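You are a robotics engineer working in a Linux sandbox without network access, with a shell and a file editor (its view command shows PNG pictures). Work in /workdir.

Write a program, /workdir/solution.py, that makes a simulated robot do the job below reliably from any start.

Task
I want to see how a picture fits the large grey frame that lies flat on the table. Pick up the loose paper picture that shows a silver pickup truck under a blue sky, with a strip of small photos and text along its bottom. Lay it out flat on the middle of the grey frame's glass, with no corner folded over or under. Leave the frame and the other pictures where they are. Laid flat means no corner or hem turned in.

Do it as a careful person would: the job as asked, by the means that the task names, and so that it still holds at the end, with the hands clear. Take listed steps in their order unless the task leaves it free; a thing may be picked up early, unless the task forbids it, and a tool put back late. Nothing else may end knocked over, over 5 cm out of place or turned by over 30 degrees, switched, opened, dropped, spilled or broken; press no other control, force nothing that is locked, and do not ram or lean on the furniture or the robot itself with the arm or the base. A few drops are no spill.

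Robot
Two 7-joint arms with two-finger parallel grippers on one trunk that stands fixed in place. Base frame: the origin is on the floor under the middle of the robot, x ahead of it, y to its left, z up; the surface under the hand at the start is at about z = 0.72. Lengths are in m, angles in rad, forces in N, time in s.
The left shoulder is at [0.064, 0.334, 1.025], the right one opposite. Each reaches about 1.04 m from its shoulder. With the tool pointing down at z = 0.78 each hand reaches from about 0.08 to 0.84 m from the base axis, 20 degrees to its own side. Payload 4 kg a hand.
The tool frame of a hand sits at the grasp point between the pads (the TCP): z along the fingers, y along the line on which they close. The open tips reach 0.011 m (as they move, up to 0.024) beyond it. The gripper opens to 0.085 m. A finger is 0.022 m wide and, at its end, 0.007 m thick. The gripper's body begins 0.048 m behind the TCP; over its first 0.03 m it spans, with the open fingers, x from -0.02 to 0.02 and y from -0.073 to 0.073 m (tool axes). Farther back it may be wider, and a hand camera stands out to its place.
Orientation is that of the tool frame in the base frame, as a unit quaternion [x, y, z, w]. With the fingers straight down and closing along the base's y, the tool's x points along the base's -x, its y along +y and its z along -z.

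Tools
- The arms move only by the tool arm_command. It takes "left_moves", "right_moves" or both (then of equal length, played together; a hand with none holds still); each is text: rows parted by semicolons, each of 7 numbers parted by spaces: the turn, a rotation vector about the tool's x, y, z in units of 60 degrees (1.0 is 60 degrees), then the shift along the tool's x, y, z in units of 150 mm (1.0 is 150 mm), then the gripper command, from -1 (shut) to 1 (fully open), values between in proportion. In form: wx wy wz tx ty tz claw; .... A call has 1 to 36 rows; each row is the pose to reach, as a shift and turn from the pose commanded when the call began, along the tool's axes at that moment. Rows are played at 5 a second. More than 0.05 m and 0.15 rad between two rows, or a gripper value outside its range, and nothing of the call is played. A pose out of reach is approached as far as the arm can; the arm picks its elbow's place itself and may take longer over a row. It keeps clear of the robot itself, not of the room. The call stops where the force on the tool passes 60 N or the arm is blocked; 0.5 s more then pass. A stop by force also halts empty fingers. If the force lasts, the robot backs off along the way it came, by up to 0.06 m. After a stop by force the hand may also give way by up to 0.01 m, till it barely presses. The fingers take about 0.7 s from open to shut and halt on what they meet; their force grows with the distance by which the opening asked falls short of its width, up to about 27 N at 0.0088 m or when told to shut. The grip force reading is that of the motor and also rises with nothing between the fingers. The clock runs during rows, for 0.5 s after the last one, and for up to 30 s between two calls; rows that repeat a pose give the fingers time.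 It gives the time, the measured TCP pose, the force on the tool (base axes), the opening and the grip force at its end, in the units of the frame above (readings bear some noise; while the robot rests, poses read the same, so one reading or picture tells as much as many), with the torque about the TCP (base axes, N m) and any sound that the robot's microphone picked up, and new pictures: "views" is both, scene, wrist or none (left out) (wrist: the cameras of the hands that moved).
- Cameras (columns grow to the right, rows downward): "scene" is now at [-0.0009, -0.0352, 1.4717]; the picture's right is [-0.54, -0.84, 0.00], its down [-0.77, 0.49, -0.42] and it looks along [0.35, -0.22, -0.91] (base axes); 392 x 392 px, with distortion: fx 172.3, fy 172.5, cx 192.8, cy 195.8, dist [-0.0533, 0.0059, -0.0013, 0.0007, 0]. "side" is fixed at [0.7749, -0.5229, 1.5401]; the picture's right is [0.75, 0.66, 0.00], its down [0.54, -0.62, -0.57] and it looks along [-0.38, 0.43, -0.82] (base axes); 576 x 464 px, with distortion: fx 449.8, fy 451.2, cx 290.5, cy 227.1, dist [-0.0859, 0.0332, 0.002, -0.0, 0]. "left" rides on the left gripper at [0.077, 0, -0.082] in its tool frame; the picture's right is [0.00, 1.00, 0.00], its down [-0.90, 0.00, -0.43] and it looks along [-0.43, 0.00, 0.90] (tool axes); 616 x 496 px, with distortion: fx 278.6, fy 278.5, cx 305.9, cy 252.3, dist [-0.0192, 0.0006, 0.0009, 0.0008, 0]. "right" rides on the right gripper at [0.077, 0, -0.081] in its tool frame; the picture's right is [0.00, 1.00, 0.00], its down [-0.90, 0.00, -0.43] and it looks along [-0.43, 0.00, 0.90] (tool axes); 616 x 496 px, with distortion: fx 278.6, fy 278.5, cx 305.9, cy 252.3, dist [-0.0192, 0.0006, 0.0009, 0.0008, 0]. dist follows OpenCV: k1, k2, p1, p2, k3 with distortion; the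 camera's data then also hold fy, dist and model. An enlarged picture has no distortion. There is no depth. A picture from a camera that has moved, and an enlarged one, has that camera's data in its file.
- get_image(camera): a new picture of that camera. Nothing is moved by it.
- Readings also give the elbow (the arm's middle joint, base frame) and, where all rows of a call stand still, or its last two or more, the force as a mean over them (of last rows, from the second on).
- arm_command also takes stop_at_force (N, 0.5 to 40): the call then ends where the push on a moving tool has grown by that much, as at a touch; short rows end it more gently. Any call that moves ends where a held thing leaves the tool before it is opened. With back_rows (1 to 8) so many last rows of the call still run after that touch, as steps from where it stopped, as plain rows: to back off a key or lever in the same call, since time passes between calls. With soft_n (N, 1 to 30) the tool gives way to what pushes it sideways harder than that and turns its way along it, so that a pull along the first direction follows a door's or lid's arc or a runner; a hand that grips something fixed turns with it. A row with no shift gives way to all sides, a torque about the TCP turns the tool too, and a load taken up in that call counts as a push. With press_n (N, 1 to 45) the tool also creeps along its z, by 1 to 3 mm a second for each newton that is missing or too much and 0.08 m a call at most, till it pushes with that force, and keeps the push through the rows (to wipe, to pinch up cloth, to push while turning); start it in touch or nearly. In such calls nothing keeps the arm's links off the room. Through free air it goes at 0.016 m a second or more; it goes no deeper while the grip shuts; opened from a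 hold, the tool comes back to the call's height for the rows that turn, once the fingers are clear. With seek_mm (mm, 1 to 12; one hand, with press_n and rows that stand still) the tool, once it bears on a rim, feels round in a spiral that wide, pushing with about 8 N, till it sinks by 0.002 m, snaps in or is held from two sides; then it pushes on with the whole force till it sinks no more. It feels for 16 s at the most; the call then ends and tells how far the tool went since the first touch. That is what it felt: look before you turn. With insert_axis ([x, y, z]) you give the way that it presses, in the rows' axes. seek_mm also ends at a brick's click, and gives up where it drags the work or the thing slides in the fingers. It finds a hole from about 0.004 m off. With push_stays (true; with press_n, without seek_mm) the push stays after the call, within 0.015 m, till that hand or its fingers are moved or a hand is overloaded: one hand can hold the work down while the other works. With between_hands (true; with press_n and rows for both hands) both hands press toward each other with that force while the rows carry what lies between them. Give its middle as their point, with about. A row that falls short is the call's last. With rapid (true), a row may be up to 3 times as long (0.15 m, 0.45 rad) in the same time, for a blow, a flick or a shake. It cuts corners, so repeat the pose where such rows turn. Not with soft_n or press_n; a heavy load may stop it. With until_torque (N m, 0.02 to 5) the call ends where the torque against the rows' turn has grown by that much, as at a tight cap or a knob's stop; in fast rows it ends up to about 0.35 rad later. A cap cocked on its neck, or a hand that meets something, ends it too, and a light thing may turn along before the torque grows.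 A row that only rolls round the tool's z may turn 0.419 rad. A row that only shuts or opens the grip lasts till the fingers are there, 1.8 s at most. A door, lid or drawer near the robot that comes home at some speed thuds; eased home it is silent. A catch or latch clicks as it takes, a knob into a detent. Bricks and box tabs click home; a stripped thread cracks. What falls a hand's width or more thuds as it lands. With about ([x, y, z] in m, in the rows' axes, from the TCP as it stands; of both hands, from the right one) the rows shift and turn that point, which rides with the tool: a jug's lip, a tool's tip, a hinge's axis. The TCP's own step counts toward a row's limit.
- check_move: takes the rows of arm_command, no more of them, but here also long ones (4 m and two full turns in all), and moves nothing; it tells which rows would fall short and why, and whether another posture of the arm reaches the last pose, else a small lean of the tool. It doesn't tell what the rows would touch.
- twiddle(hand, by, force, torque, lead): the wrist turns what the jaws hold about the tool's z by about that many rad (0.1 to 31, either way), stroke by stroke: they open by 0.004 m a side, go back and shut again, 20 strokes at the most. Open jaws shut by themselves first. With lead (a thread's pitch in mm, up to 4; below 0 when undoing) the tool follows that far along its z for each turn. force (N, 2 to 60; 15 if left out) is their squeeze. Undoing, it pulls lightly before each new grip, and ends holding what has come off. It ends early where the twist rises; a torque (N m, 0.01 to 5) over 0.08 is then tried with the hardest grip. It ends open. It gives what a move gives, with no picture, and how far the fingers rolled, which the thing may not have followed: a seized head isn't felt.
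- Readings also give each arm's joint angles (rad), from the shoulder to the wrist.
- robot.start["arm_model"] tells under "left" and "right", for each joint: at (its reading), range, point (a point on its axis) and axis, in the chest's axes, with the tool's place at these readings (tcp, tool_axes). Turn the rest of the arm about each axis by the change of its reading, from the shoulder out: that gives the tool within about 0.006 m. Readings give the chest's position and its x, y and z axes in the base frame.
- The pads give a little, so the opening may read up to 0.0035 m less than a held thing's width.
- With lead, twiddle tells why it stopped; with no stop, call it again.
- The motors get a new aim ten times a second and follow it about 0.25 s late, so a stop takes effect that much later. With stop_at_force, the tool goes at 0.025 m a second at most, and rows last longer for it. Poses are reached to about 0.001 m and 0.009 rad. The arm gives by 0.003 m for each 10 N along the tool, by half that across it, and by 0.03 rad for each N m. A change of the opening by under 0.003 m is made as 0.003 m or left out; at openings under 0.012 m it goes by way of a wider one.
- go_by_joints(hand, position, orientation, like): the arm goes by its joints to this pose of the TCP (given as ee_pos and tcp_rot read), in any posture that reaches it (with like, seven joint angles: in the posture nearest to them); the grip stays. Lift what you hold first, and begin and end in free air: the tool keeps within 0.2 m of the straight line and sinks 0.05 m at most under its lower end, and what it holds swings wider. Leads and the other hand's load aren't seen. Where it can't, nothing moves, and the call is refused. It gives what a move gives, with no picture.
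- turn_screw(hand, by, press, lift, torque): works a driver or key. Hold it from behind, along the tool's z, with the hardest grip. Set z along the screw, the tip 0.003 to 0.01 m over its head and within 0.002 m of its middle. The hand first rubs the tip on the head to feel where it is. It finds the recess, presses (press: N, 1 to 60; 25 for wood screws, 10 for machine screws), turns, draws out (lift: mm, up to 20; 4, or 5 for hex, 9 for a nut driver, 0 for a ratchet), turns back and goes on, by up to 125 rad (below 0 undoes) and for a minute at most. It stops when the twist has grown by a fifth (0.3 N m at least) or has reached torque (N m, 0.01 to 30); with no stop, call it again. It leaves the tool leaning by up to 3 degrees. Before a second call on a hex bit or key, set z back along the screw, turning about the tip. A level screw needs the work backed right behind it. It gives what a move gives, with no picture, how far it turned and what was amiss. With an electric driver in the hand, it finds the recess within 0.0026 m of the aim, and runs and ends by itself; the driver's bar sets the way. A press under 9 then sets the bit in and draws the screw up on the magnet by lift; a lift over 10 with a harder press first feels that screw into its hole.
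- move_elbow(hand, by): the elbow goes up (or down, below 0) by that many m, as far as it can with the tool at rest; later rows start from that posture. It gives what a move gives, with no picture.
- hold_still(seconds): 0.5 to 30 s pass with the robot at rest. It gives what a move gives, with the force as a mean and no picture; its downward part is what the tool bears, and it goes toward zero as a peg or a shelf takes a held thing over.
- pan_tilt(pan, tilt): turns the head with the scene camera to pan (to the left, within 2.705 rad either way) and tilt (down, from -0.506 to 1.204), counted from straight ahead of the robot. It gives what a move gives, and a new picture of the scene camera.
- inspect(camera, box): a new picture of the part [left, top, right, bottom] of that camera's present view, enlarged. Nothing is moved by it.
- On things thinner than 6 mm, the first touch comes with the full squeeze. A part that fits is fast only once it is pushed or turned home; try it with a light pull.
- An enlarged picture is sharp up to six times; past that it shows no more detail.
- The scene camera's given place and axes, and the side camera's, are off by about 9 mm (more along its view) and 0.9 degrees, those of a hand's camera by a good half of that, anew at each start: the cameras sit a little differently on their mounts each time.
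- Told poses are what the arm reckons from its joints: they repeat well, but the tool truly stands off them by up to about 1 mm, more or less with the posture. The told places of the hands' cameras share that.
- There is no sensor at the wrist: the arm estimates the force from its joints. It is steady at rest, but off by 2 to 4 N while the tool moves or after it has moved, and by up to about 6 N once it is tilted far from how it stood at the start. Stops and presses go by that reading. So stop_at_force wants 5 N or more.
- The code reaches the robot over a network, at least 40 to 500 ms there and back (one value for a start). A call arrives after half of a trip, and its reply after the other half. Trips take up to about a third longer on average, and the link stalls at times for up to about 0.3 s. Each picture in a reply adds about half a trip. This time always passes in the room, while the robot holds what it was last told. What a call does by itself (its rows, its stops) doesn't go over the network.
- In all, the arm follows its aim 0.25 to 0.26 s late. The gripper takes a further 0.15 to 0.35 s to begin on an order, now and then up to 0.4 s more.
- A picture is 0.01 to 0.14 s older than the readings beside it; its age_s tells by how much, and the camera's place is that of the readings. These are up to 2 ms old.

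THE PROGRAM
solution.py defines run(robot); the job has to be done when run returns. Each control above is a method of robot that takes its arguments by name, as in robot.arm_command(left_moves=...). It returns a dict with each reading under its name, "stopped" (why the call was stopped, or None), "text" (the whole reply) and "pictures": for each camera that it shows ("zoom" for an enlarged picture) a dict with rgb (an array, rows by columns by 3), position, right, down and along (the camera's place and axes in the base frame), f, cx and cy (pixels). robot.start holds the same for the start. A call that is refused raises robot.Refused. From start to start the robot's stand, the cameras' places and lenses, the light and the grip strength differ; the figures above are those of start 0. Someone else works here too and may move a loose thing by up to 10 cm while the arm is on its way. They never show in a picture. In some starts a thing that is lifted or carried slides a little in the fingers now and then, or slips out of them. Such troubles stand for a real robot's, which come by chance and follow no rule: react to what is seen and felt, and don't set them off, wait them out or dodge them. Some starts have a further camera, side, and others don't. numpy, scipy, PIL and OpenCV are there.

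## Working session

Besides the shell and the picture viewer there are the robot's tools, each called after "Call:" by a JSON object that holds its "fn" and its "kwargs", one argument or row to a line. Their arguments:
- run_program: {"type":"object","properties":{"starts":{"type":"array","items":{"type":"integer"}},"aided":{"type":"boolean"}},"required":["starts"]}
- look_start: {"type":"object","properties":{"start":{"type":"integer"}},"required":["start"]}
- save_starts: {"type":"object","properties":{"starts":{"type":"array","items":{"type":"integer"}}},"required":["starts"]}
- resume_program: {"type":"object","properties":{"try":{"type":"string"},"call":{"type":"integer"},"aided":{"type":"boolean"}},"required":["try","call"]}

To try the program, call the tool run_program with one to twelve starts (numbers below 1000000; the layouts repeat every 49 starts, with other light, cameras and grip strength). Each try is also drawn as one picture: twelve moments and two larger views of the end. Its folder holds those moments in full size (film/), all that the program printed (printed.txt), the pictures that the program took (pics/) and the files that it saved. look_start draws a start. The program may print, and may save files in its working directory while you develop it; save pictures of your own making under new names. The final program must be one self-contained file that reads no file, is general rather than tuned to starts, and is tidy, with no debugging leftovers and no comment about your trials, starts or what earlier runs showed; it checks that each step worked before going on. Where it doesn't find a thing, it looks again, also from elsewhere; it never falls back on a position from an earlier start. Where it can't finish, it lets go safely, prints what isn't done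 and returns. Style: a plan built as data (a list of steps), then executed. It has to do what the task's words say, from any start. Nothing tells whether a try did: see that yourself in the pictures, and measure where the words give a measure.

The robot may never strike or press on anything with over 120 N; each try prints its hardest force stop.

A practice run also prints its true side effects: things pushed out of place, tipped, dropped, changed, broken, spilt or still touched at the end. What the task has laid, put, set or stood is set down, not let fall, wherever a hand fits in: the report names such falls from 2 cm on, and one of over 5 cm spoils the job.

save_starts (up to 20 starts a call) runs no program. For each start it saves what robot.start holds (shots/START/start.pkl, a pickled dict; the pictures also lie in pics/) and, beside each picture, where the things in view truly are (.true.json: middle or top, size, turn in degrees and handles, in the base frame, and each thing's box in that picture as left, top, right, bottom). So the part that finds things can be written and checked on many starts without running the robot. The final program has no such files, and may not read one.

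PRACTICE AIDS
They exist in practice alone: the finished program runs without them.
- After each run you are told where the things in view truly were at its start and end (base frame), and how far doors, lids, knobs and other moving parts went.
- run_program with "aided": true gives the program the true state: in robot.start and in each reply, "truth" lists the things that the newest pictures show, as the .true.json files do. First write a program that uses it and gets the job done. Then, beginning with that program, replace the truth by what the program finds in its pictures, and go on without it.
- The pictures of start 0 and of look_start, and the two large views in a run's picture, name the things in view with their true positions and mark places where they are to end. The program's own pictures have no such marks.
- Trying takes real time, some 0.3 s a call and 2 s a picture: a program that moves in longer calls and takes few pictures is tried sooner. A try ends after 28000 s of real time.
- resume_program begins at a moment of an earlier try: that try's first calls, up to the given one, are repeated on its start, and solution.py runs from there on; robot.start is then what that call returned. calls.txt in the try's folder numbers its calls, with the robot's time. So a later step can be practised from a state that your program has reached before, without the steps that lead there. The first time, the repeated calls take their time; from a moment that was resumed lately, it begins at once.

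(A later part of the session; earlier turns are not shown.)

View /workdir/dev/m_side.png

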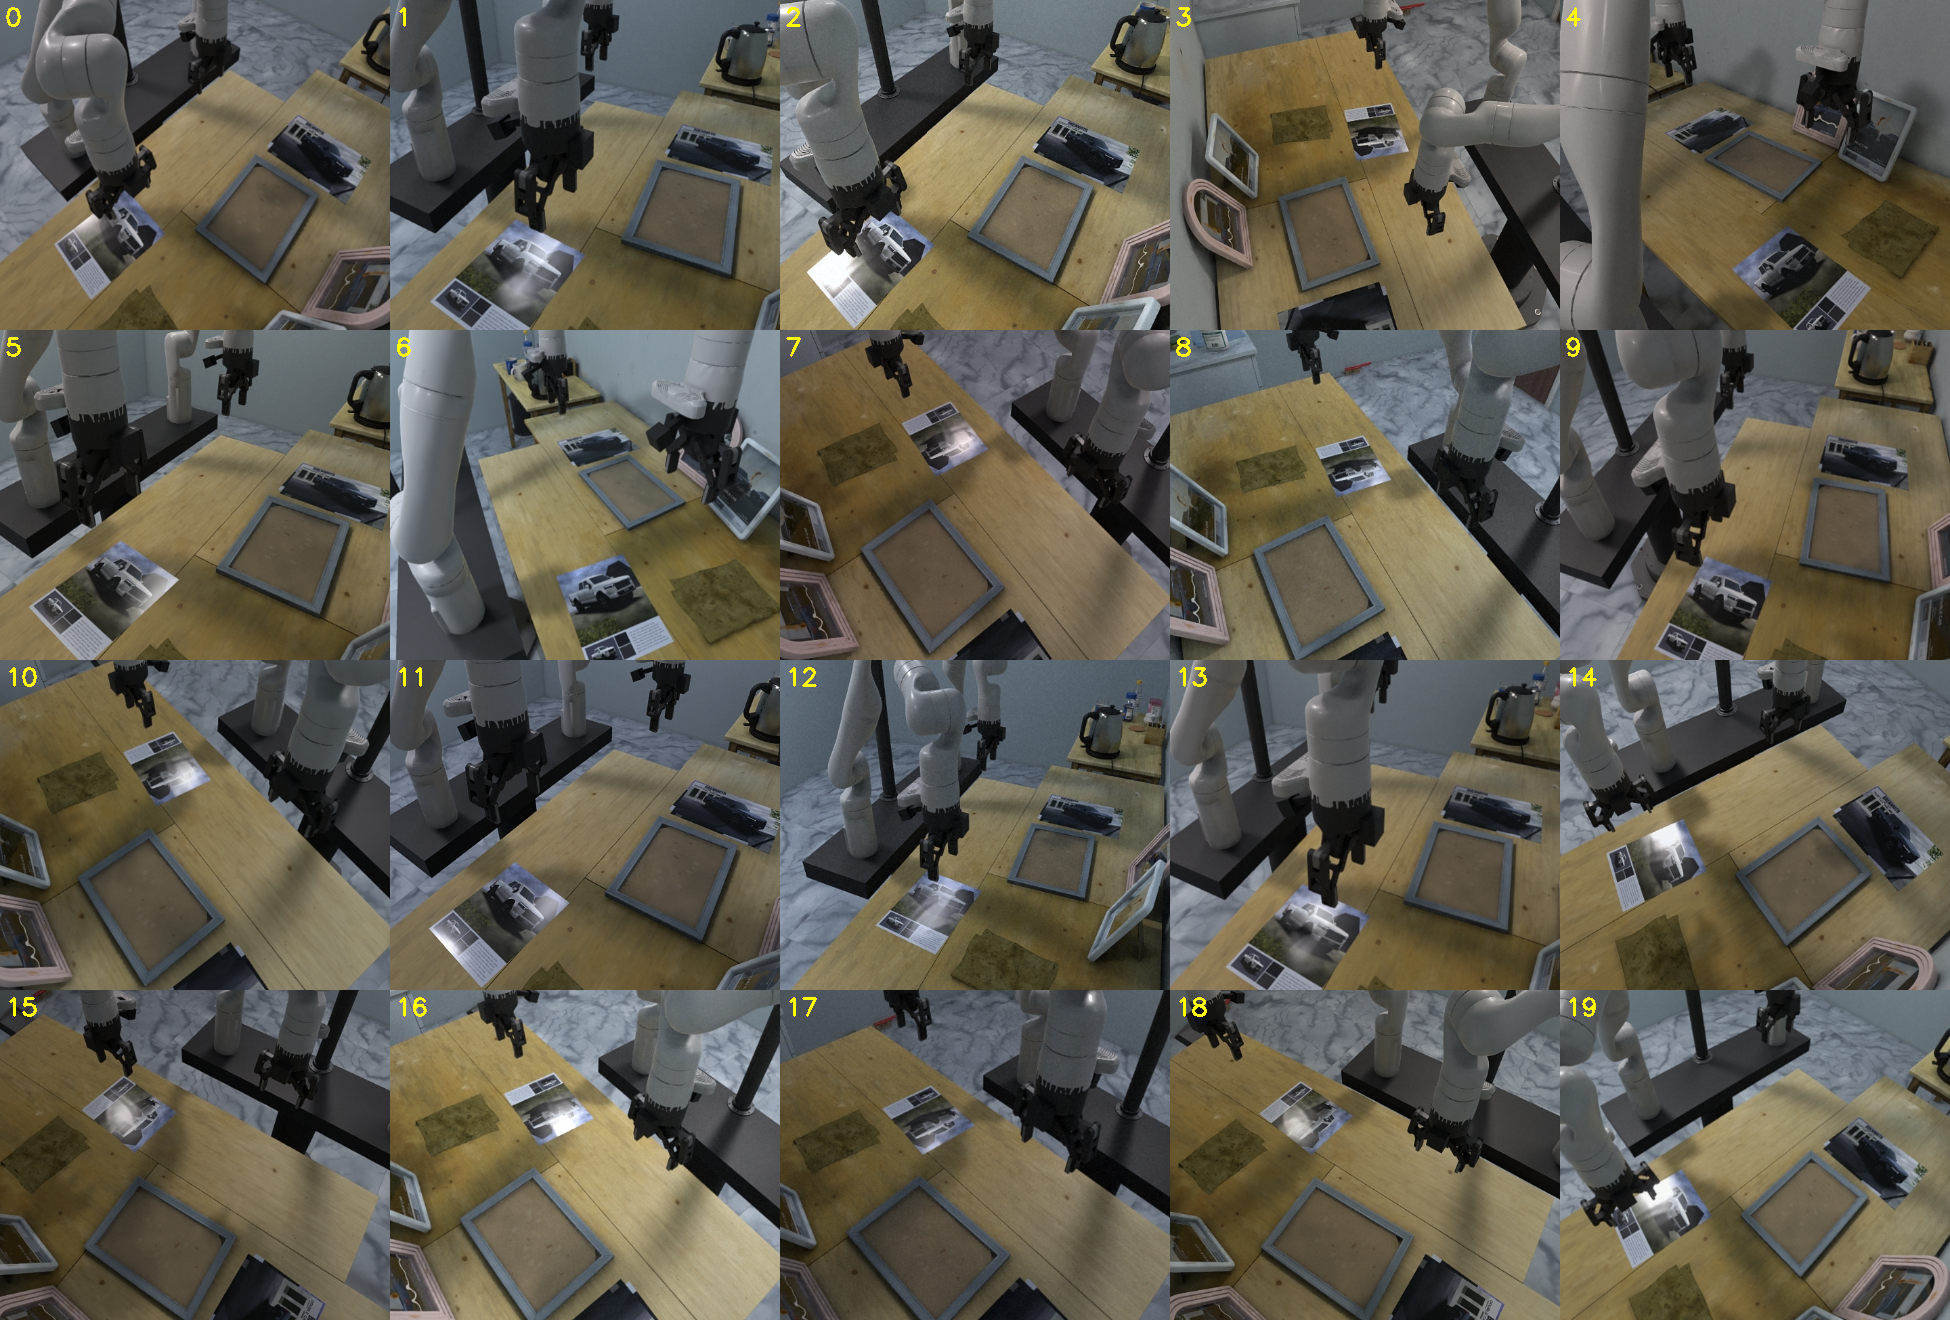

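View /workdir/dev/m_right.png

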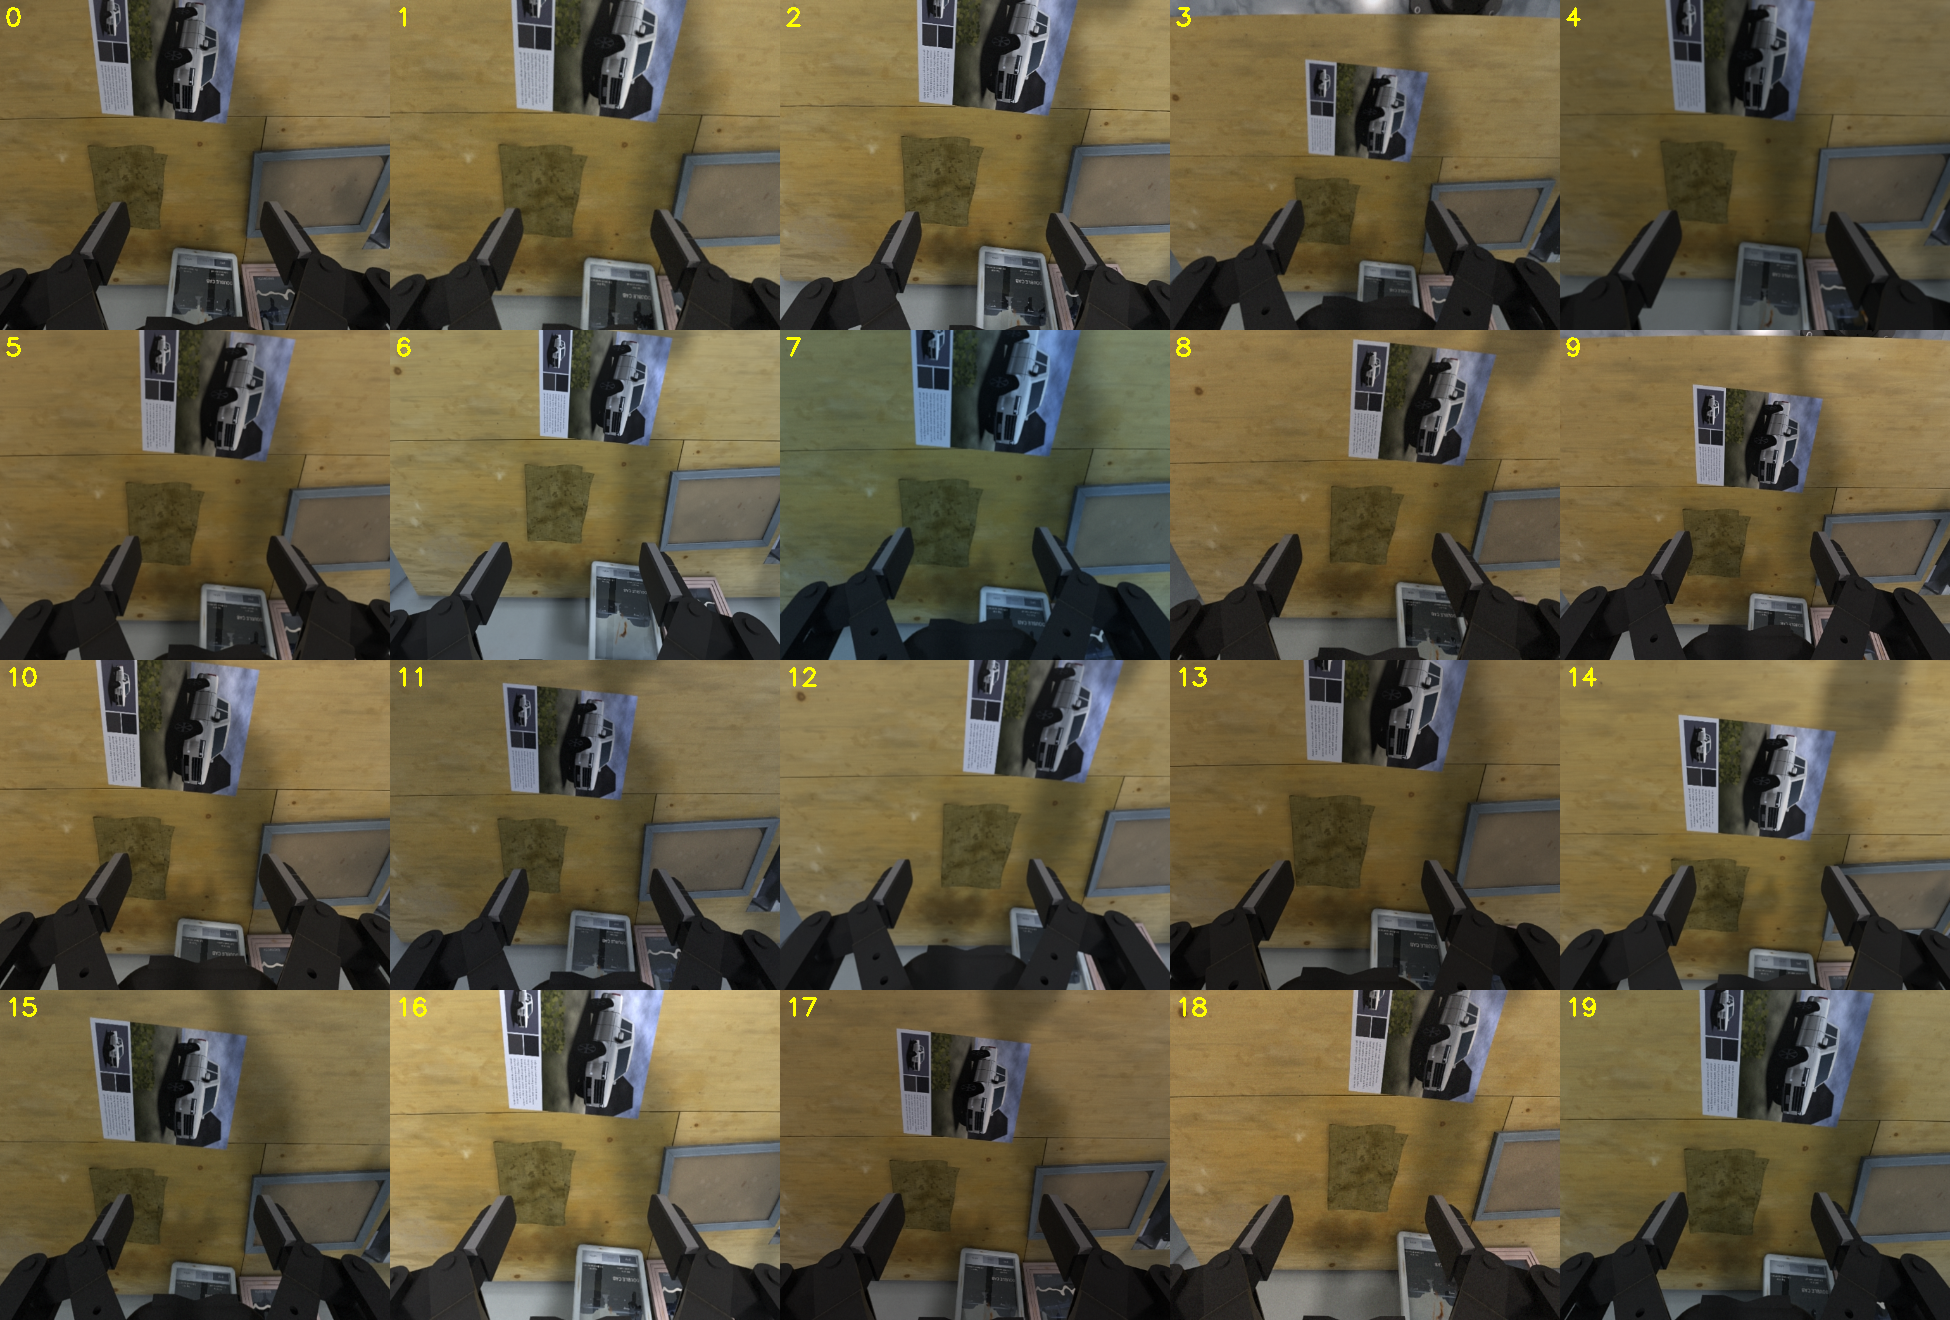

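```bash
cd /workdir; cat > dev/common.py <<'E'
import json,glob,os,pickle,numpy as np,cv2
def load(s):
    st=pickle.load(open(f'/workdir/shots/{s}/start.pkl','rb'))
    T={}
    for f in glob.glob(f'/workdir/shots/{s}/pics/*.true.json'):
        for t in json.load(open(f))['things']: T[t['name']]=t
    return st,T
def loadpic(path):
    p=json.load(open(path[:-4]+'.json'))
    p={k:(np.array(v) if isinstance(v,list) else v) for k,v in p.items()}
    p['rgb']=cv2.imread(path)[:,:,::-1].copy()
    return p
def project(p,P):
    d=np.asarray(P,float)-p['position']
    z=d@p['along']; x=d@p['right']/z; y=d@p['down']/z
    if 'dist' in p and p['dist'] is not None:
        k1,k2,p1,p2,k3=p['dist']; r2=x*x+y*y; g=1+k1*r2+k2*r2*r2+k3*r2**3
        x,y=x*g+2*p1*x*y+p2*(r2+2*x*x), y*g+p1*(r2+2*y*y)+2*p2*x*y
    return np.stack([p['f']*x+p['cx'],p.get('fy',p['f'])*y+p['cy']],-1),z
def ortho(p,x0,x1,y0,y1,z,res):
    xs=np.arange(x1,x0,-res); ys=np.arange(y1,y0,-res)
    X,Y=np.meshgrid(xs,ys,indexing='ij')
    uv,d=project(p,np.stack([X,Y,np.full_like(X,z)],-1))
    uv[d<=0.01]=-10
    return cv2.remap(p['rgb'],uv[...,0].astype('f4'),uv[...,1].astype('f4'),cv2.INTER_CUBIC)
E
cd dev; python3 - <<'E'
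from common import *
st,T=load(0)
ims=[ortho(st['pictures'][c],0.1,0.95,-0.8,0.4,0.72,0.0013) for c in ('right','left','side','scene')]
cv2.imwrite('o.png',np.vstack([np.hstack(ims[:2]),np.hstack(ims[2:])])[:,:,::-1])
E
```

```text
(no output)
```

View /workdir/dev/o.png

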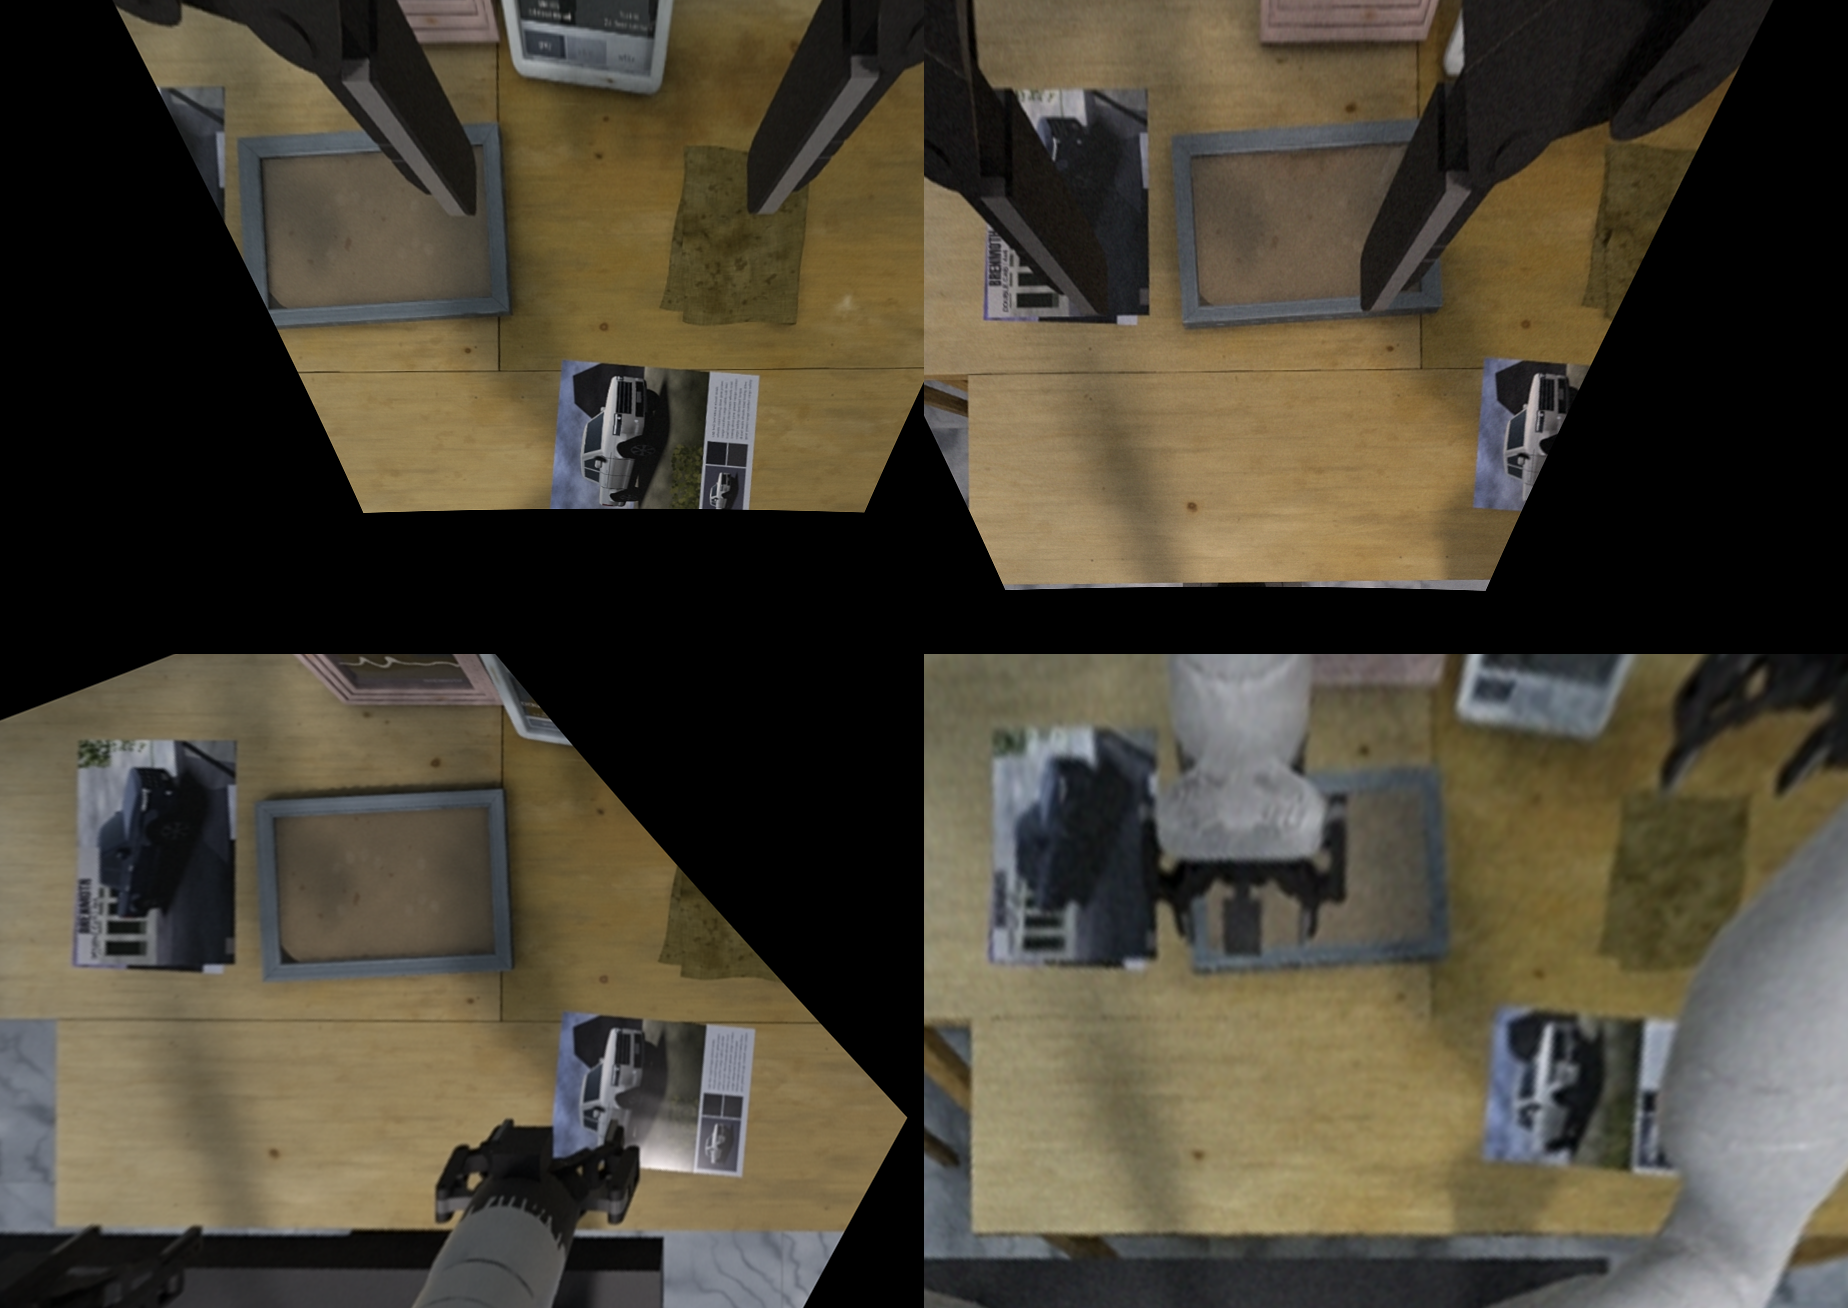

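```bash
cd /workdir; cat > dev/lib.py <<'E'
import numpy as np, cv2, pickle
from scipy.spatial.transform import Rotation as Rot, Slerp
DOWN = np.array([[-1.,0,0],[0,1,0],[0,0,-1]])
def Rz(a): return Rot.from_euler('z',a).as_matrix()
def Ry(a): return Rot.from_euler('y',a).as_matrix()
def Rx(a): return Rot.from_euler('x',a).as_matrix()
def claw(w): return float(np.clip(2*w/0.085-1,-1,1))
class Bot:
    def __init__(s,robot):
        s.r=robot; s.last=robot.start
        s.g={h:claw(robot.start[h+'_grip_width']) if robot.start[h+'_grip_width']>0.004 else -1. for h in('left','right')}
    def pose(s,h):
        return np.array(s.last[h+'_ee_pos'],float),Rot.from_quat(s.last[h+'_tcp_rot']).as_matrix()
    def rows(s,h,way):
        p0,R0=s.pose(h); out=[]
        for p,R,g in way:
            w=Rot.from_matrix(R0.T@R).as_rotvec()/np.radians(60); t=R0.T@(p-p0)/0.15
            out.append(' '.join('%.5f'%v for v in (*w,*t,g)))
        return '; '.join(out)
    def line(s,a,b,g,step=0.04,turn=0.13):
        (p0,R0),(p1,R1)=a,b
        rv=Rot.from_matrix(R0.T@R1).as_rotvec()
        n=max(1,int(np.ceil(max(np.linalg.norm(p1-p0)/step,np.linalg.norm(rv)/turn))))
        return [(p0+(p1-p0)*k/n,R0@Rot.from_rotvec(rv*k/n).as_matrix(),g) for k in range(1,n+1)]
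    def play(s,h,way,**kw):
        views=kw.pop('views','none')
        while way:
            part,way=way[:36],way[36:]
            s.last=s.r.arm_command(**{h+'_moves':s.rows(h,part)},views=views if not way else 'none',**kw)
            s.g[h]=part[-1][2]
            if s.last['stopped']: print('  stopped:',s.last['stopped']); break
        return s.last
    def move(s,h,p=None,R=None,g=None,step=0.04,turn=0.13,**kw):
        p0,R0=s.pose(h)
        p=p0 if p is None else np.array(p,float); R=R0 if R is None else R; g=s.g[h] if g is None else g
        return s.play(h,s.line((p0,R0),(p,R),g,step,turn),**kw)
    def grip(s,h,g,n=4,**kw):
        p0,R0=s.pose(h); return s.play(h,[(p0,R0,g)]*n,**kw)
    def show(s,tag,h='right'):
        L=s.last; print(tag,'t',L['time'],'p',L[h+'_ee_pos'],'F',L[h+'_contact_force'],'w',L[h+'_grip_width'],'gf',L[h+'_gripper_force'],'q',L[h+'_joint angles'])
    def pic(s,cam):
        r=s.r.get_image(camera=cam); s.note(r); return r['pictures'][cam]
    def note(s,r):
        s.T=getattr(s,'T',{})
        t=r.get('truth')
        if t:
            if isinstance(t,dict): t=t.get('things',[])
            for x in t: s.T[x['name']]=x
    def paper(s,cam='side'):
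        s.T=getattr(s,'T',{}); s.T.pop('silver pickup picture',None)
        s.pic(cam); x=s.T.get('silver pickup picture'); print('   paper',x and {k:v for k,v in x.items() if k not in('name','box','corners')}); return x
E
cat > dev/e1.py <<'E'
def run(robot):
    b=Bot(robot); b.note(robot.start); print(list(robot.start)); print(list(b.T))
    c=np.array(b.T['silver pickup picture']['centre']); f=c+[0.275,0.35,0]
    b.move('left',[0.35,0.35,1.0],DOWN)
    b.move('right',[f[0]-0.02,f[1],0.86],DOWN,views='wrist'); b.show('over frame')
    b.move('right',[f[0]-0.08,f[1]-0.12,0.775],DOWN,views='wrist'); b.show('corner')
    b.move('right',[f[0]+0.1,f[1]+0.12,0.775],DOWN,views='wrist'); b.show('corner')
    b.move('right',[c[0]+0.1,c[1],0.86],DOWN)
    b.move('right',[c[0]-0.02,c[1],0.84],DOWN,views='wrist'); b.show('paper')
    b.move('right',[c[0]-0.1,c[1]-0.2,0.95],DOWN,views='both'); b.show('edge')
    print(b.last['text'])
    b.move('right',[c[0]-0.1,c[1]-0.25,0.78],DOWN,g=-1)
    b.move('right',[c[0]-0.1,c[1]-0.25,0.70],DOWN,step=0.005,stop_at_force=6); b.show('touch')
    print(b.last['text'])
    b.last=robot.hold_still(seconds=0.5); b.show('still')
    b.move('right',[c[0]-0.1,c[1]-0.25,0.9],DOWN)
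E
cat dev/lib.py dev/e1.py > solution.py
```

```text
(no output)
```

Call:
{"fn": "run_program", "kwargs": {
  "starts": [0],
  "aided": true
}}

```text
start 0: the program ran to its end; ended at 31 s after 11 calls; force stops 0; side effects: none; picture: runs/005_start0/film.png
truly, at the start (base frame, m): silver pickup picture middle [0.38, -0.45, 0.72], its own corners [[0.272, -0.569, 0.72], [0.466, -0.586, 0.72], [0.488, -0.332, 0.72], [0.294, -0.315, 0.72]], 100% lying open; grey frame recess top [0.655, -0.1, 0.728], turned 93.0 degrees; rag middle [0.645, -0.56, 0.722], its own corners [[0.554, -0.457, 0.721], [0.535, -0.487, 0.723], [0.751, -0.496, 0.724], [0.762, -0.49, 0.721]], 50% lying open; large picture frame middle [0.655, -0.1, 0.727], turned 93.0 degrees; grey frame glass middle [0.655, -0.1, 0.727], turned 93.0 degrees; spotted backing board middle [0.655, -0.1, 0.724], turned 93.0 degrees; picture frame middle [0.887, -0.374, 0.834], turned -99.0 degrees; white frame pane middle [0.891, -0.375, 0.831], turned -99.0 degrees; two pickups picture middle [0.892, -0.375, 0.831], its own corners [[0.862, -0.286, 0.73], [0.837, -0.451, 0.73], [0.922, -0.464, 0.932], [0.947, -0.299, 0.932]], 41% lying open
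truly, at the end (base frame, m): silver pickup picture middle [0.38, -0.45, 0.72], its own corners [[0.272, -0.569, 0.72], [0.466, -0.586, 0.72], [0.488, -0.332, 0.72], [0.294, -0.315, 0.72]], 100% lying open; grey frame recess top [0.655, -0.1, 0.728], turned 93.0 degrees; rag middle [0.645, -0.56, 0.722], its own corners [[0.554, -0.457, 0.721], [0.535, -0.487, 0.723], [0.751, -0.496, 0.724], [0.762, -0.49, 0.721]], 50% lying open
 t 18.3 p [0.3607, -0.4495, 0.8401] F [-0.9, -0.8, 0.3] w 0.0853 gf 0.0 q [0.529, 1.234, 1.838, 2.236, -1.152, 1.566, -1.388]
edge t 21.4 p [0.2812, -0.6494, 0.9503] F [-2.0, 1.1, -0.7] w 0.0853 gf 0.1 q [-0.052, 0.979, 1.817, 1.864, -0.929, 1.599, -1.141]
time: 21.4
left_ee_pos: [0.3508, 0.3494, 1.0]
left_tcp_rot: [0.0, 1.0, 0.0, 0.0]
left_contact_force: [0.8, 1.9, -1.2]
left_moment: [-0.41, 0.15, 0.04]
left_grip_width: 0.0853
left_gripper_force: 0.1
left_joint angles: [-1.241, 0.609, -1.772, 1.972, 0.611, 1.354, 2.419]
left_elbow: [0.1242, 0.5571, 1.3742]
right_ee_pos: [0.2812, -0.6494, 0.9503]
right_tcp_rot: [0.002, 1.0, -0.001, -0.004]
right_contact_force: [-2.0, 1.1, -0.7]
right_moment: [-0.21, -0.53, 0.0]
right_grip_width: 0.0853
right_gripper_force: 0.1
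right_joint angles: [-0.052, 0.979, 1.817, 1.864, -0.929, 1.599, -1.141]
right_elbow: [0.4108, -0.3621, 1.2541]
right joints allow a turn about the tool's z of: [2.094, -5.061]
chest position: [0.0001, 0.0001, 1.0246]
chest axes: [[1.0, 0.0, 0.0], [0.0, 1.0, 0.0], [0.0, 0.0, 1.0]]
head pan, tilt: [-0.569, 1.143]
  stopped: stopped in row 10 (right hand): the force on the tool changed by as much as was asked; the commanded pose now lies on the row's line, as far along as the tool got
touch t 27.1 p [0.2792, -0.7001, 0.7434] F [-0.2, -0.5, -0.4] w 0.0 gf 21.1 q [-0.269, 1.3, 1.422, 1.946, -1.367, 1.339, -0.972]
time: 27.1
left_ee_pos: [0.3508, 0.3494, 0.9999]
left_tcp_rot: [0.0, 1.0, 0.0, 0.0]
left_contact_force: [0.7, 1.3, -1.2]
left_moment: [-0.27, 0.17, -0.03]
left_grip_width: 0.0853
left_gripper_force: 0.0
left_joint angles: [-1.241, 0.609, -1.772, 1.972, 0.611, 1.354, 2.419]
left_elbow: [0.1242, 0.5571, 1.3742]
right_ee_pos: [0.2792, -0.7001, 0.7434]
right_tcp_rot: [0.001, 1.0, 0.0, 0.0]
right_contact_force: [-0.2, -0.5, -0.4]
right_moment: [0.02, -0.19, -0.02]
right_grip_width: 0.0
right_gripper_force: 21.1
right_joint angles: [-0.269, 1.3, 1.422, 1.946, -1.367, 1.339, -0.972]
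right_elbow: [0.45, -0.448, 1.1311]
right joints allow a turn about the tool's z of: [2.094, -6.109]
chest position: [0.0001, 0.0001, 1.0246]
chest axes: [[1.0, 0.0, 0.0], [0.0, 1.0, 0.0], [0.0, 0.0, 1.0]]
head pan, tilt: [-0.569, 1.143]
stopped in row 10 (right hand): the force on the tool changed by as much as was asked; the commanded pose now lies on the row's line, as far along as the tool got
still t 28.5 p [0.2794, -0.7002, 0.7434] F [0.3, -0.4, -0.8] w 0.0 gf 21.0 q [-0.267, 1.3, 1.422, 1.946, -1.367, 1.339, -0.972]
```

```bash
cd /workdir/runs/005_start0; ls . pics; cat printed.txt | head -20; cat calls.txt | cut -c1-200; python3 - <<'E'
import cv2,glob,numpy as np
fs=[f for f in sorted(glob.glob('pics/*right.png'))][1:]
ims=[cv2.imread(f) for f in fs]
while len(ims)<6: ims.append(ims[0]*0)
cv2.imwrite('/workdir/dev/o.png',np.vstack([np.hstack(ims[:3]),np.hstack(ims[3:6])]))
E
```

```text
.:
calls.txt
film
film.png
pics
printed.txt
solution.py

pics:
000_left.json
000_left.png
000_right.json
000_right.png
000_scene.json
000_scene.png
000_side.json
000_side.png
003_right.json
003_right.png
004_right.json
004_right.png
006_right.json
006_right.png
009_right.json
009_right.png
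010_right.json
010_right.png
010_scene.json
010_scene.png
['stopped', 'text', 'time', 'left_ee_pos', 'left_tcp_rot', 'left_contact_force', 'left_moment', 'left_grip_width', 'left_gripper_force', 'left_joint angles', 'left_elbow', 'right_ee_pos', 'right_tcp_rot', 'right_contact_force', 'right_moment', 'right_grip_width', 'right_gripper_force', 'right_joint angles', 'right_elbow', 'chest position', 'chest axes', 'head pan, tilt', 'truth', 'pictures', 'arm_model']
['silver pickup picture', 'grey frame recess', 'rag', 'large picture frame', 'grey frame glass', 'spotted backing board', 'picture frame', 'white frame pane', 'two pickups picture']
over frame t 8.6 p [0.6359, -0.1005, 0.8599] F [0.4, -0.8, -0.4] w 0.0853 gf 0.0 q [0.801, 1.084, 1.103, 1.086, -0.92, 1.436, -3.019]
corner t 10.7 p [0.5737, -0.2199, 0.7748] F [-3.0, 0.8, -1.4] w 0.0853 gf 0.1 q [0.778, 1.07, 1.075, 1.583, -1.019, 1.134, -2.588]
corner t 13.3 p [0.6844, -0.0746, 0.7751] F [-1.8, -1.2, 0.3] w 0.0853 gf 0.0 q [0.761, 1.468, 1.604, 0.836, -1.515, 1.665, -3.067]
paper t 18.3 p [0.3607, -0.4495, 0.8401] F [-0.9, -0.8, 0.3] w 0.0853 gf 0.0 q [0.529, 1.234, 1.838, 2.236, -1.152, 1.566, -1.388]
edge t 21.4 p [0.2812, -0.6494, 0.9503] F [-2.0, 1.1, -0.7] w 0.0853 gf 0.1 q [-0.052, 0.979, 1.817, 1.864, -0.929, 1.599, -1.141]
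time: 21.4
left_ee_pos: [0.3508, 0.3494, 1.0]
left_tcp_rot: [0.0, 1.0, 0.0, 0.0]
left_contact_force: [0.8, 1.9, -1.2]
left_moment: [-0.41, 0.15, 0.04]
left_grip_width: 0.0853
left_gripper_force: 0.1
left_joint angles: [-1.241, 0.609, -1.772, 1.972, 0.611, 1.354, 2.419]
left_elbow: [0.1242, 0.5571, 1.3742]
right_ee_pos: [0.2812, -0.6494, 0.9503]
right_tcp_rot: [0.002, 1.0, -0.001, -0.004]
right_contact_force: [-2.0, 1.1, -0.7]
right_moment: [-0.21, -0.53, 0.0]
1 5.6 s arm_command
2 8.6 s arm_command
3 10.7 s arm_command
4 13.3 s arm_command
5 16.7 s arm_command
6 18.3 s arm_command
7 21.4 s arm_command
8 24.4 s arm_command
9 27.1 s arm_command
10 28.5 s hold_still
11 30.9 s arm_command
```

View /workdir/dev/o.png

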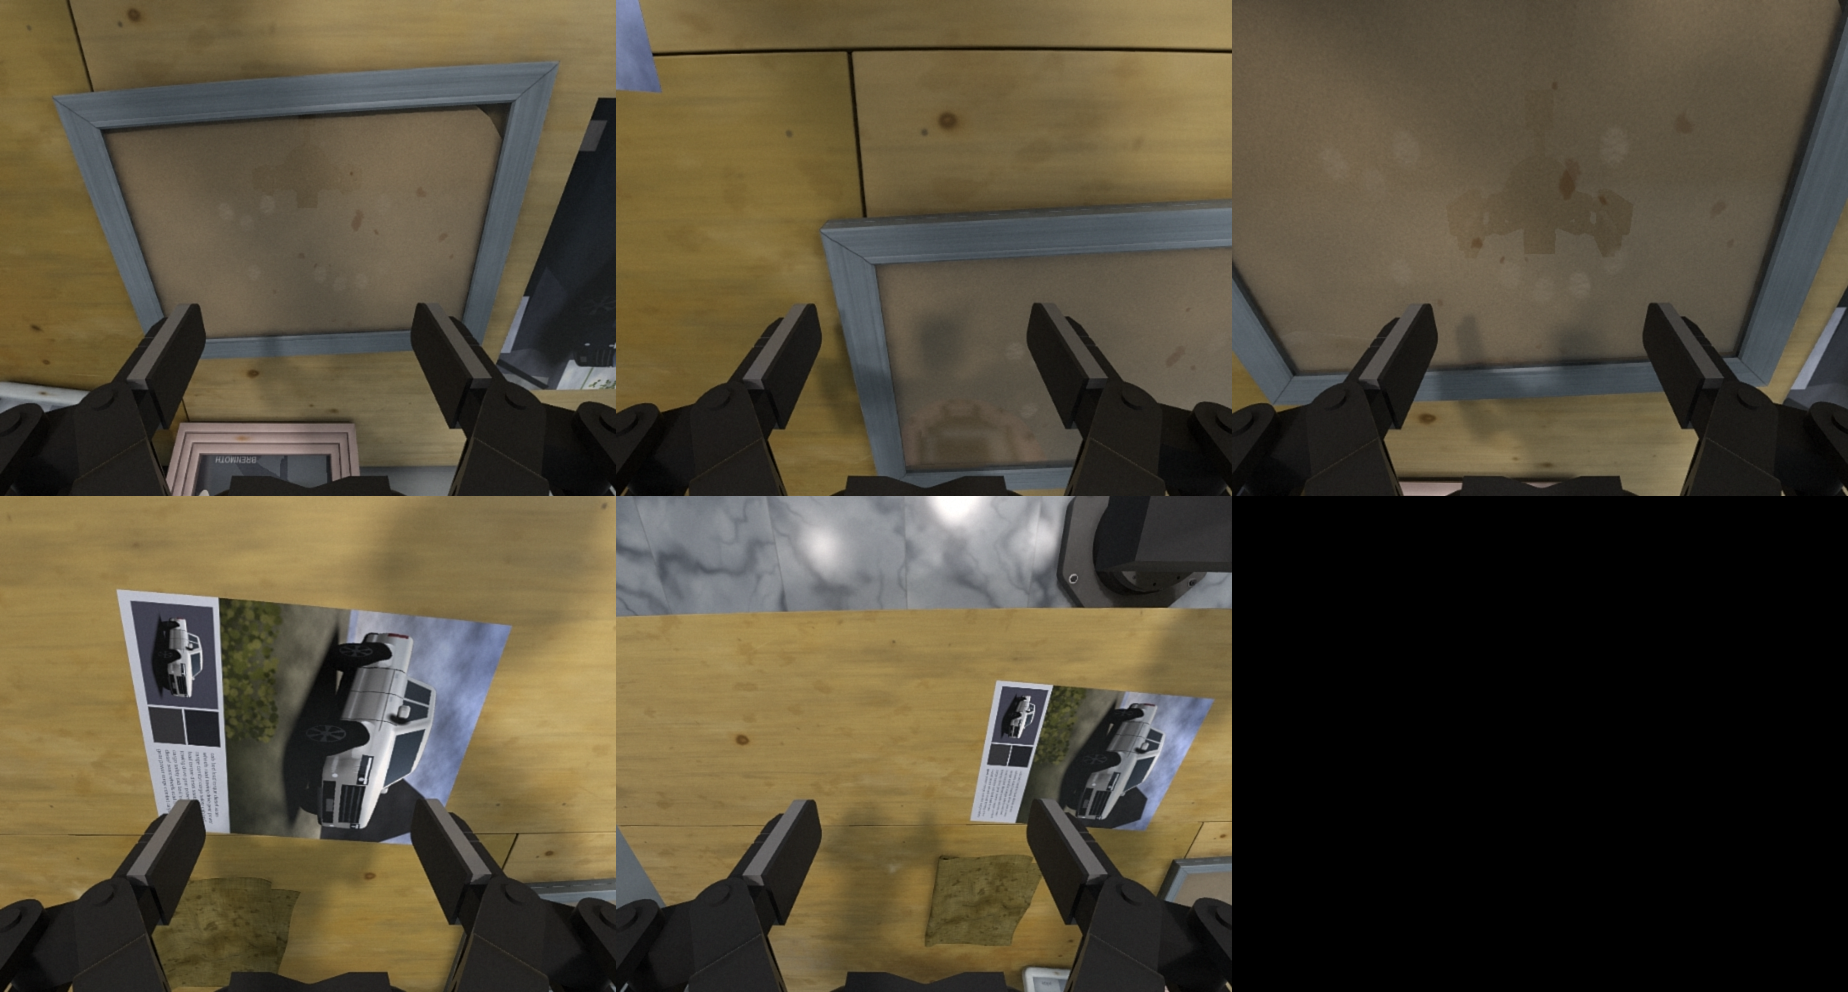

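View /workdir/runs/005_start0/film.png

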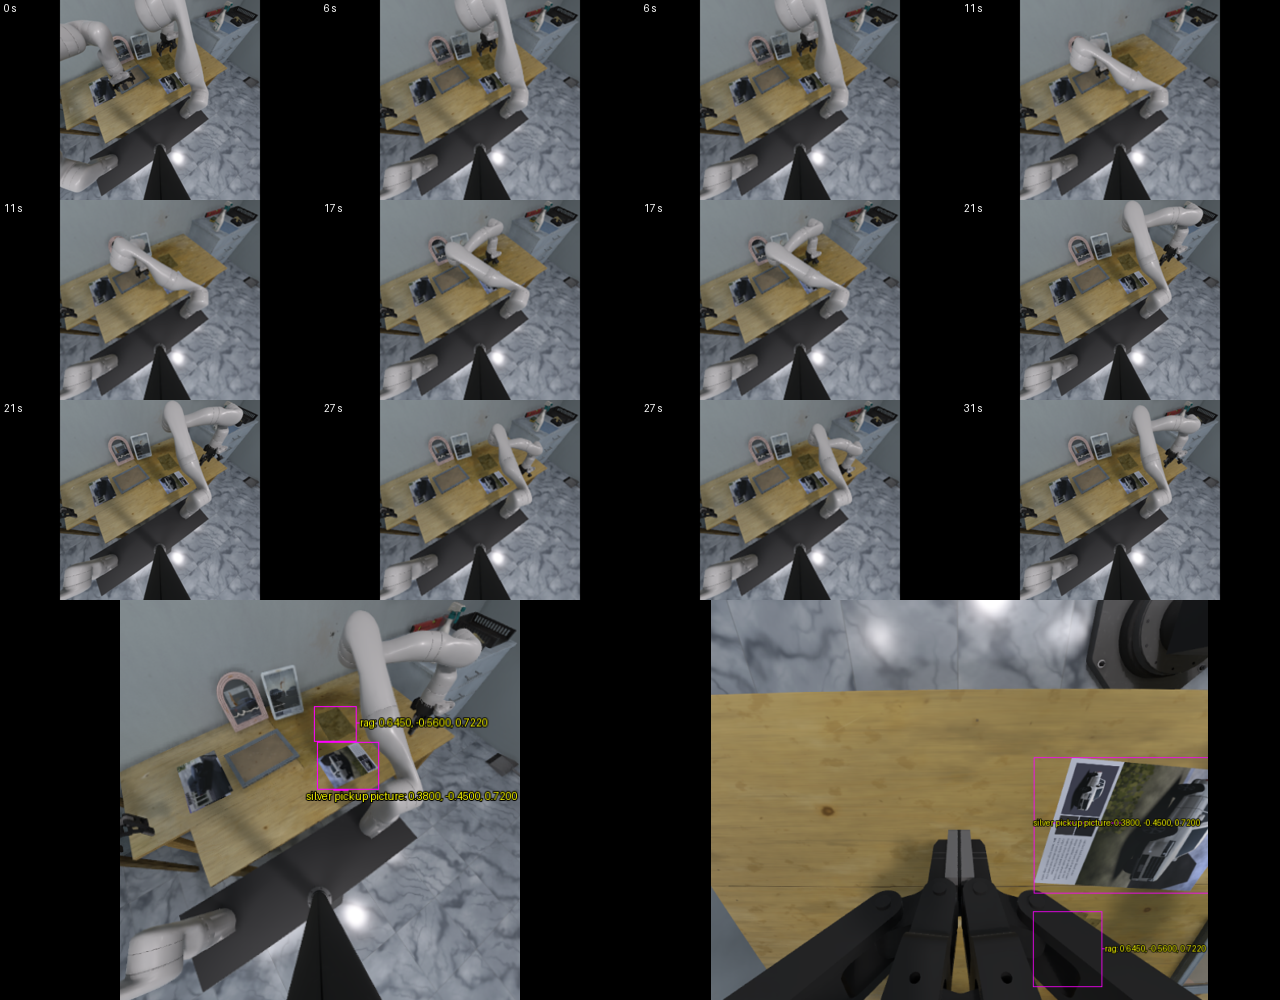

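```bash
cd /workdir; cat > dev/e2.py <<'E'
def run(robot):
    b=Bot(robot); b.note(robot.start)
    c=np.array(b.T['silver pickup picture']['centre'])
    b.move('right',[c[0],c[1],0.76],DOWN,g=1)
    b.move('right',[c[0],c[1],0.72],DOWN,step=0.004,stop_at_force=6); b.show('touch')
    p,R=b.pose('right')
    b.play('right',b.line((p,DOWN),(p+[-0.03,-0.03,0],DOWN),1,step=0.008),press_n=5,views='wrist'); b.show('slid')
    b.paper()
    p,R=b.pose('right')
    b.play('right',b.line((p,DOWN),(p+[-0.10,-0.12,0],Rz(0.09)@DOWN),1,step=0.008),press_n=5,views='wrist'); b.show('slid')
    b.paper()
    p,R=b.pose('right')
    b.move('right',p+[0,0,0.03],step=0.01)
    b.move('right',p+[0.0,0,0.15],views='both')
    b.paper('right')
    b.move('right',[0.15,p[1]-0.3,0.9],DOWN)
    b.move('right',[0.15,p[1]-0.3,0.78],Rx(0.7)@Rz(np.pi/2)@DOWN,views='both'); b.show('side view')
    b.paper()
E
cat dev/lib.py dev/e2.py > solution.py
```

```text
(no output)
```

Call:
{"fn": "run_program", "kwargs": {
  "starts": [0],
  "aided": true
}}

```text
start 0: the program ran to its end; ended at 25 s after 12 calls; force stops 0; side effects: none; picture: runs/006_start0/film.png
truly, at the start (base frame, m): silver pickup picture middle [0.38, -0.45, 0.72], its own corners [[0.272, -0.569, 0.72], [0.466, -0.586, 0.72], [0.488, -0.332, 0.72], [0.294, -0.315, 0.72]], 100% lying open; grey frame recess top [0.655, -0.1, 0.728], turned 93.0 degrees; rag middle [0.645, -0.56, 0.722], its own corners [[0.554, -0.457, 0.721], [0.535, -0.487, 0.723], [0.751, -0.496, 0.724], [0.762, -0.49, 0.721]], 50% lying open; large picture frame middle [0.655, -0.1, 0.727], turned 93.0 degrees; grey frame glass middle [0.655, -0.1, 0.727], turned 93.0 degrees; spotted backing board middle [0.655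, -0.1, 0.724], turned 93.0 degrees; picture frame middle [0.887, -0.374, 0.834], turned -99.0 degrees; white frame pane middle [0.891, -0.375, 0.831], turned -99.0 degrees; two pickups picture middle [0.892, -0.375, 0.831], its own corners [[0.862, -0.286, 0.73], [0.837, -0.451, 0.73], [0.922, -0.464, 0.932], [0.947, -0.299, 0.932]], 41% lying open
truly, at the end (base frame, m): silver pickup picture middle [0.249, -0.6, 0.72], its own corners [[0.152, -0.728, 0.717], [0.347, -0.727, 0.72], [0.347, -0.472, 0.72], [0.152, -0.473, 0.718]], 100% lying open; grey frame recess top [0.655, -0.1, 0.728], turned 93.0 degrees; large picture frame middle [0.655, -0.1, 0.727], turned 93.0 degrees; grey frame glass middle [0.655, -0.1, 0.727], turned 93.0 degrees; spotted backing board middle [0.655, -0.1, 0.724], turned 93.0 degrees
  stopped: stopped in row 10 (right hand): the force on the tool changed by as much as was asked; the commanded pose now lies on the row's line, as far along as the tool got
touch t 5.7 p [0.3803, -0.4497, 0.7313] F [-2.0, -0.5, -1.3] w 0.0853 gf 0.1 q [0.234, 0.867, 0.859, 2.238, -1.236, 0.658, -1.581]
slid t 7.7 p [0.3511, -0.4793, 0.7311] F [1.0, -1.1, 6.8] w 0.0855 gf 1.1 q [0.112, 0.852, 0.848, 2.286, -1.285, 0.634, -1.391]
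   paper {'centre': [0.351, -0.479, 0.721], 'top_z': 0.725, 'own_corners': [[0.243, -0.599, 0.72], [0.438, -0.614, 0.72], [0.458, -0.36, 0.72], [0.264, -0.345, 0.72]], 'lies_open': 1.0}
slid t 13.2 p [0.2503, -0.5996, 0.7315] F [0.1, 0.0, 5.0] w 0.0853 gf 1.0 q [-0.349, 0.867, 0.874, 2.272, -1.271, 0.656, -0.85]
   paper {'centre': [0.25, -0.6, 0.72], 'top_z': 0.721, 'own_corners': [[0.153, -0.728, 0.717], [0.348, -0.727, 0.72], [0.347, -0.472, 0.72], [0.152, -0.473, 0.718]], 'lies_open': 1.0}
   paper {'centre': [0.249, -0.6, 0.72], 'top_z': 0.721, 'own_corners': [[0.152, -0.728, 0.717], [0.347, -0.727, 0.72], [0.347, -0.472, 0.72], [0.152, -0.473, 0.718]], 'lies_open': 1.0}
side view t 24.4 p [0.1501, -0.9001, 0.8107] F [0.6, 0.0, 0.3] w 0.0853 gf 0.0 q [-1.456, 1.403, 0.382, 0.229, -0.513, 2.053, -0.487]
   paper {'centre': [0.249, -0.6, 0.72], 'top_z': 0.721, 'own_corners': [[0.152, -0.728, 0.717], [0.347, -0.727, 0.72], [0.347, -0.472, 0.72], [0.152, -0.473, 0.718]], 'lies_open': 1.0}
```

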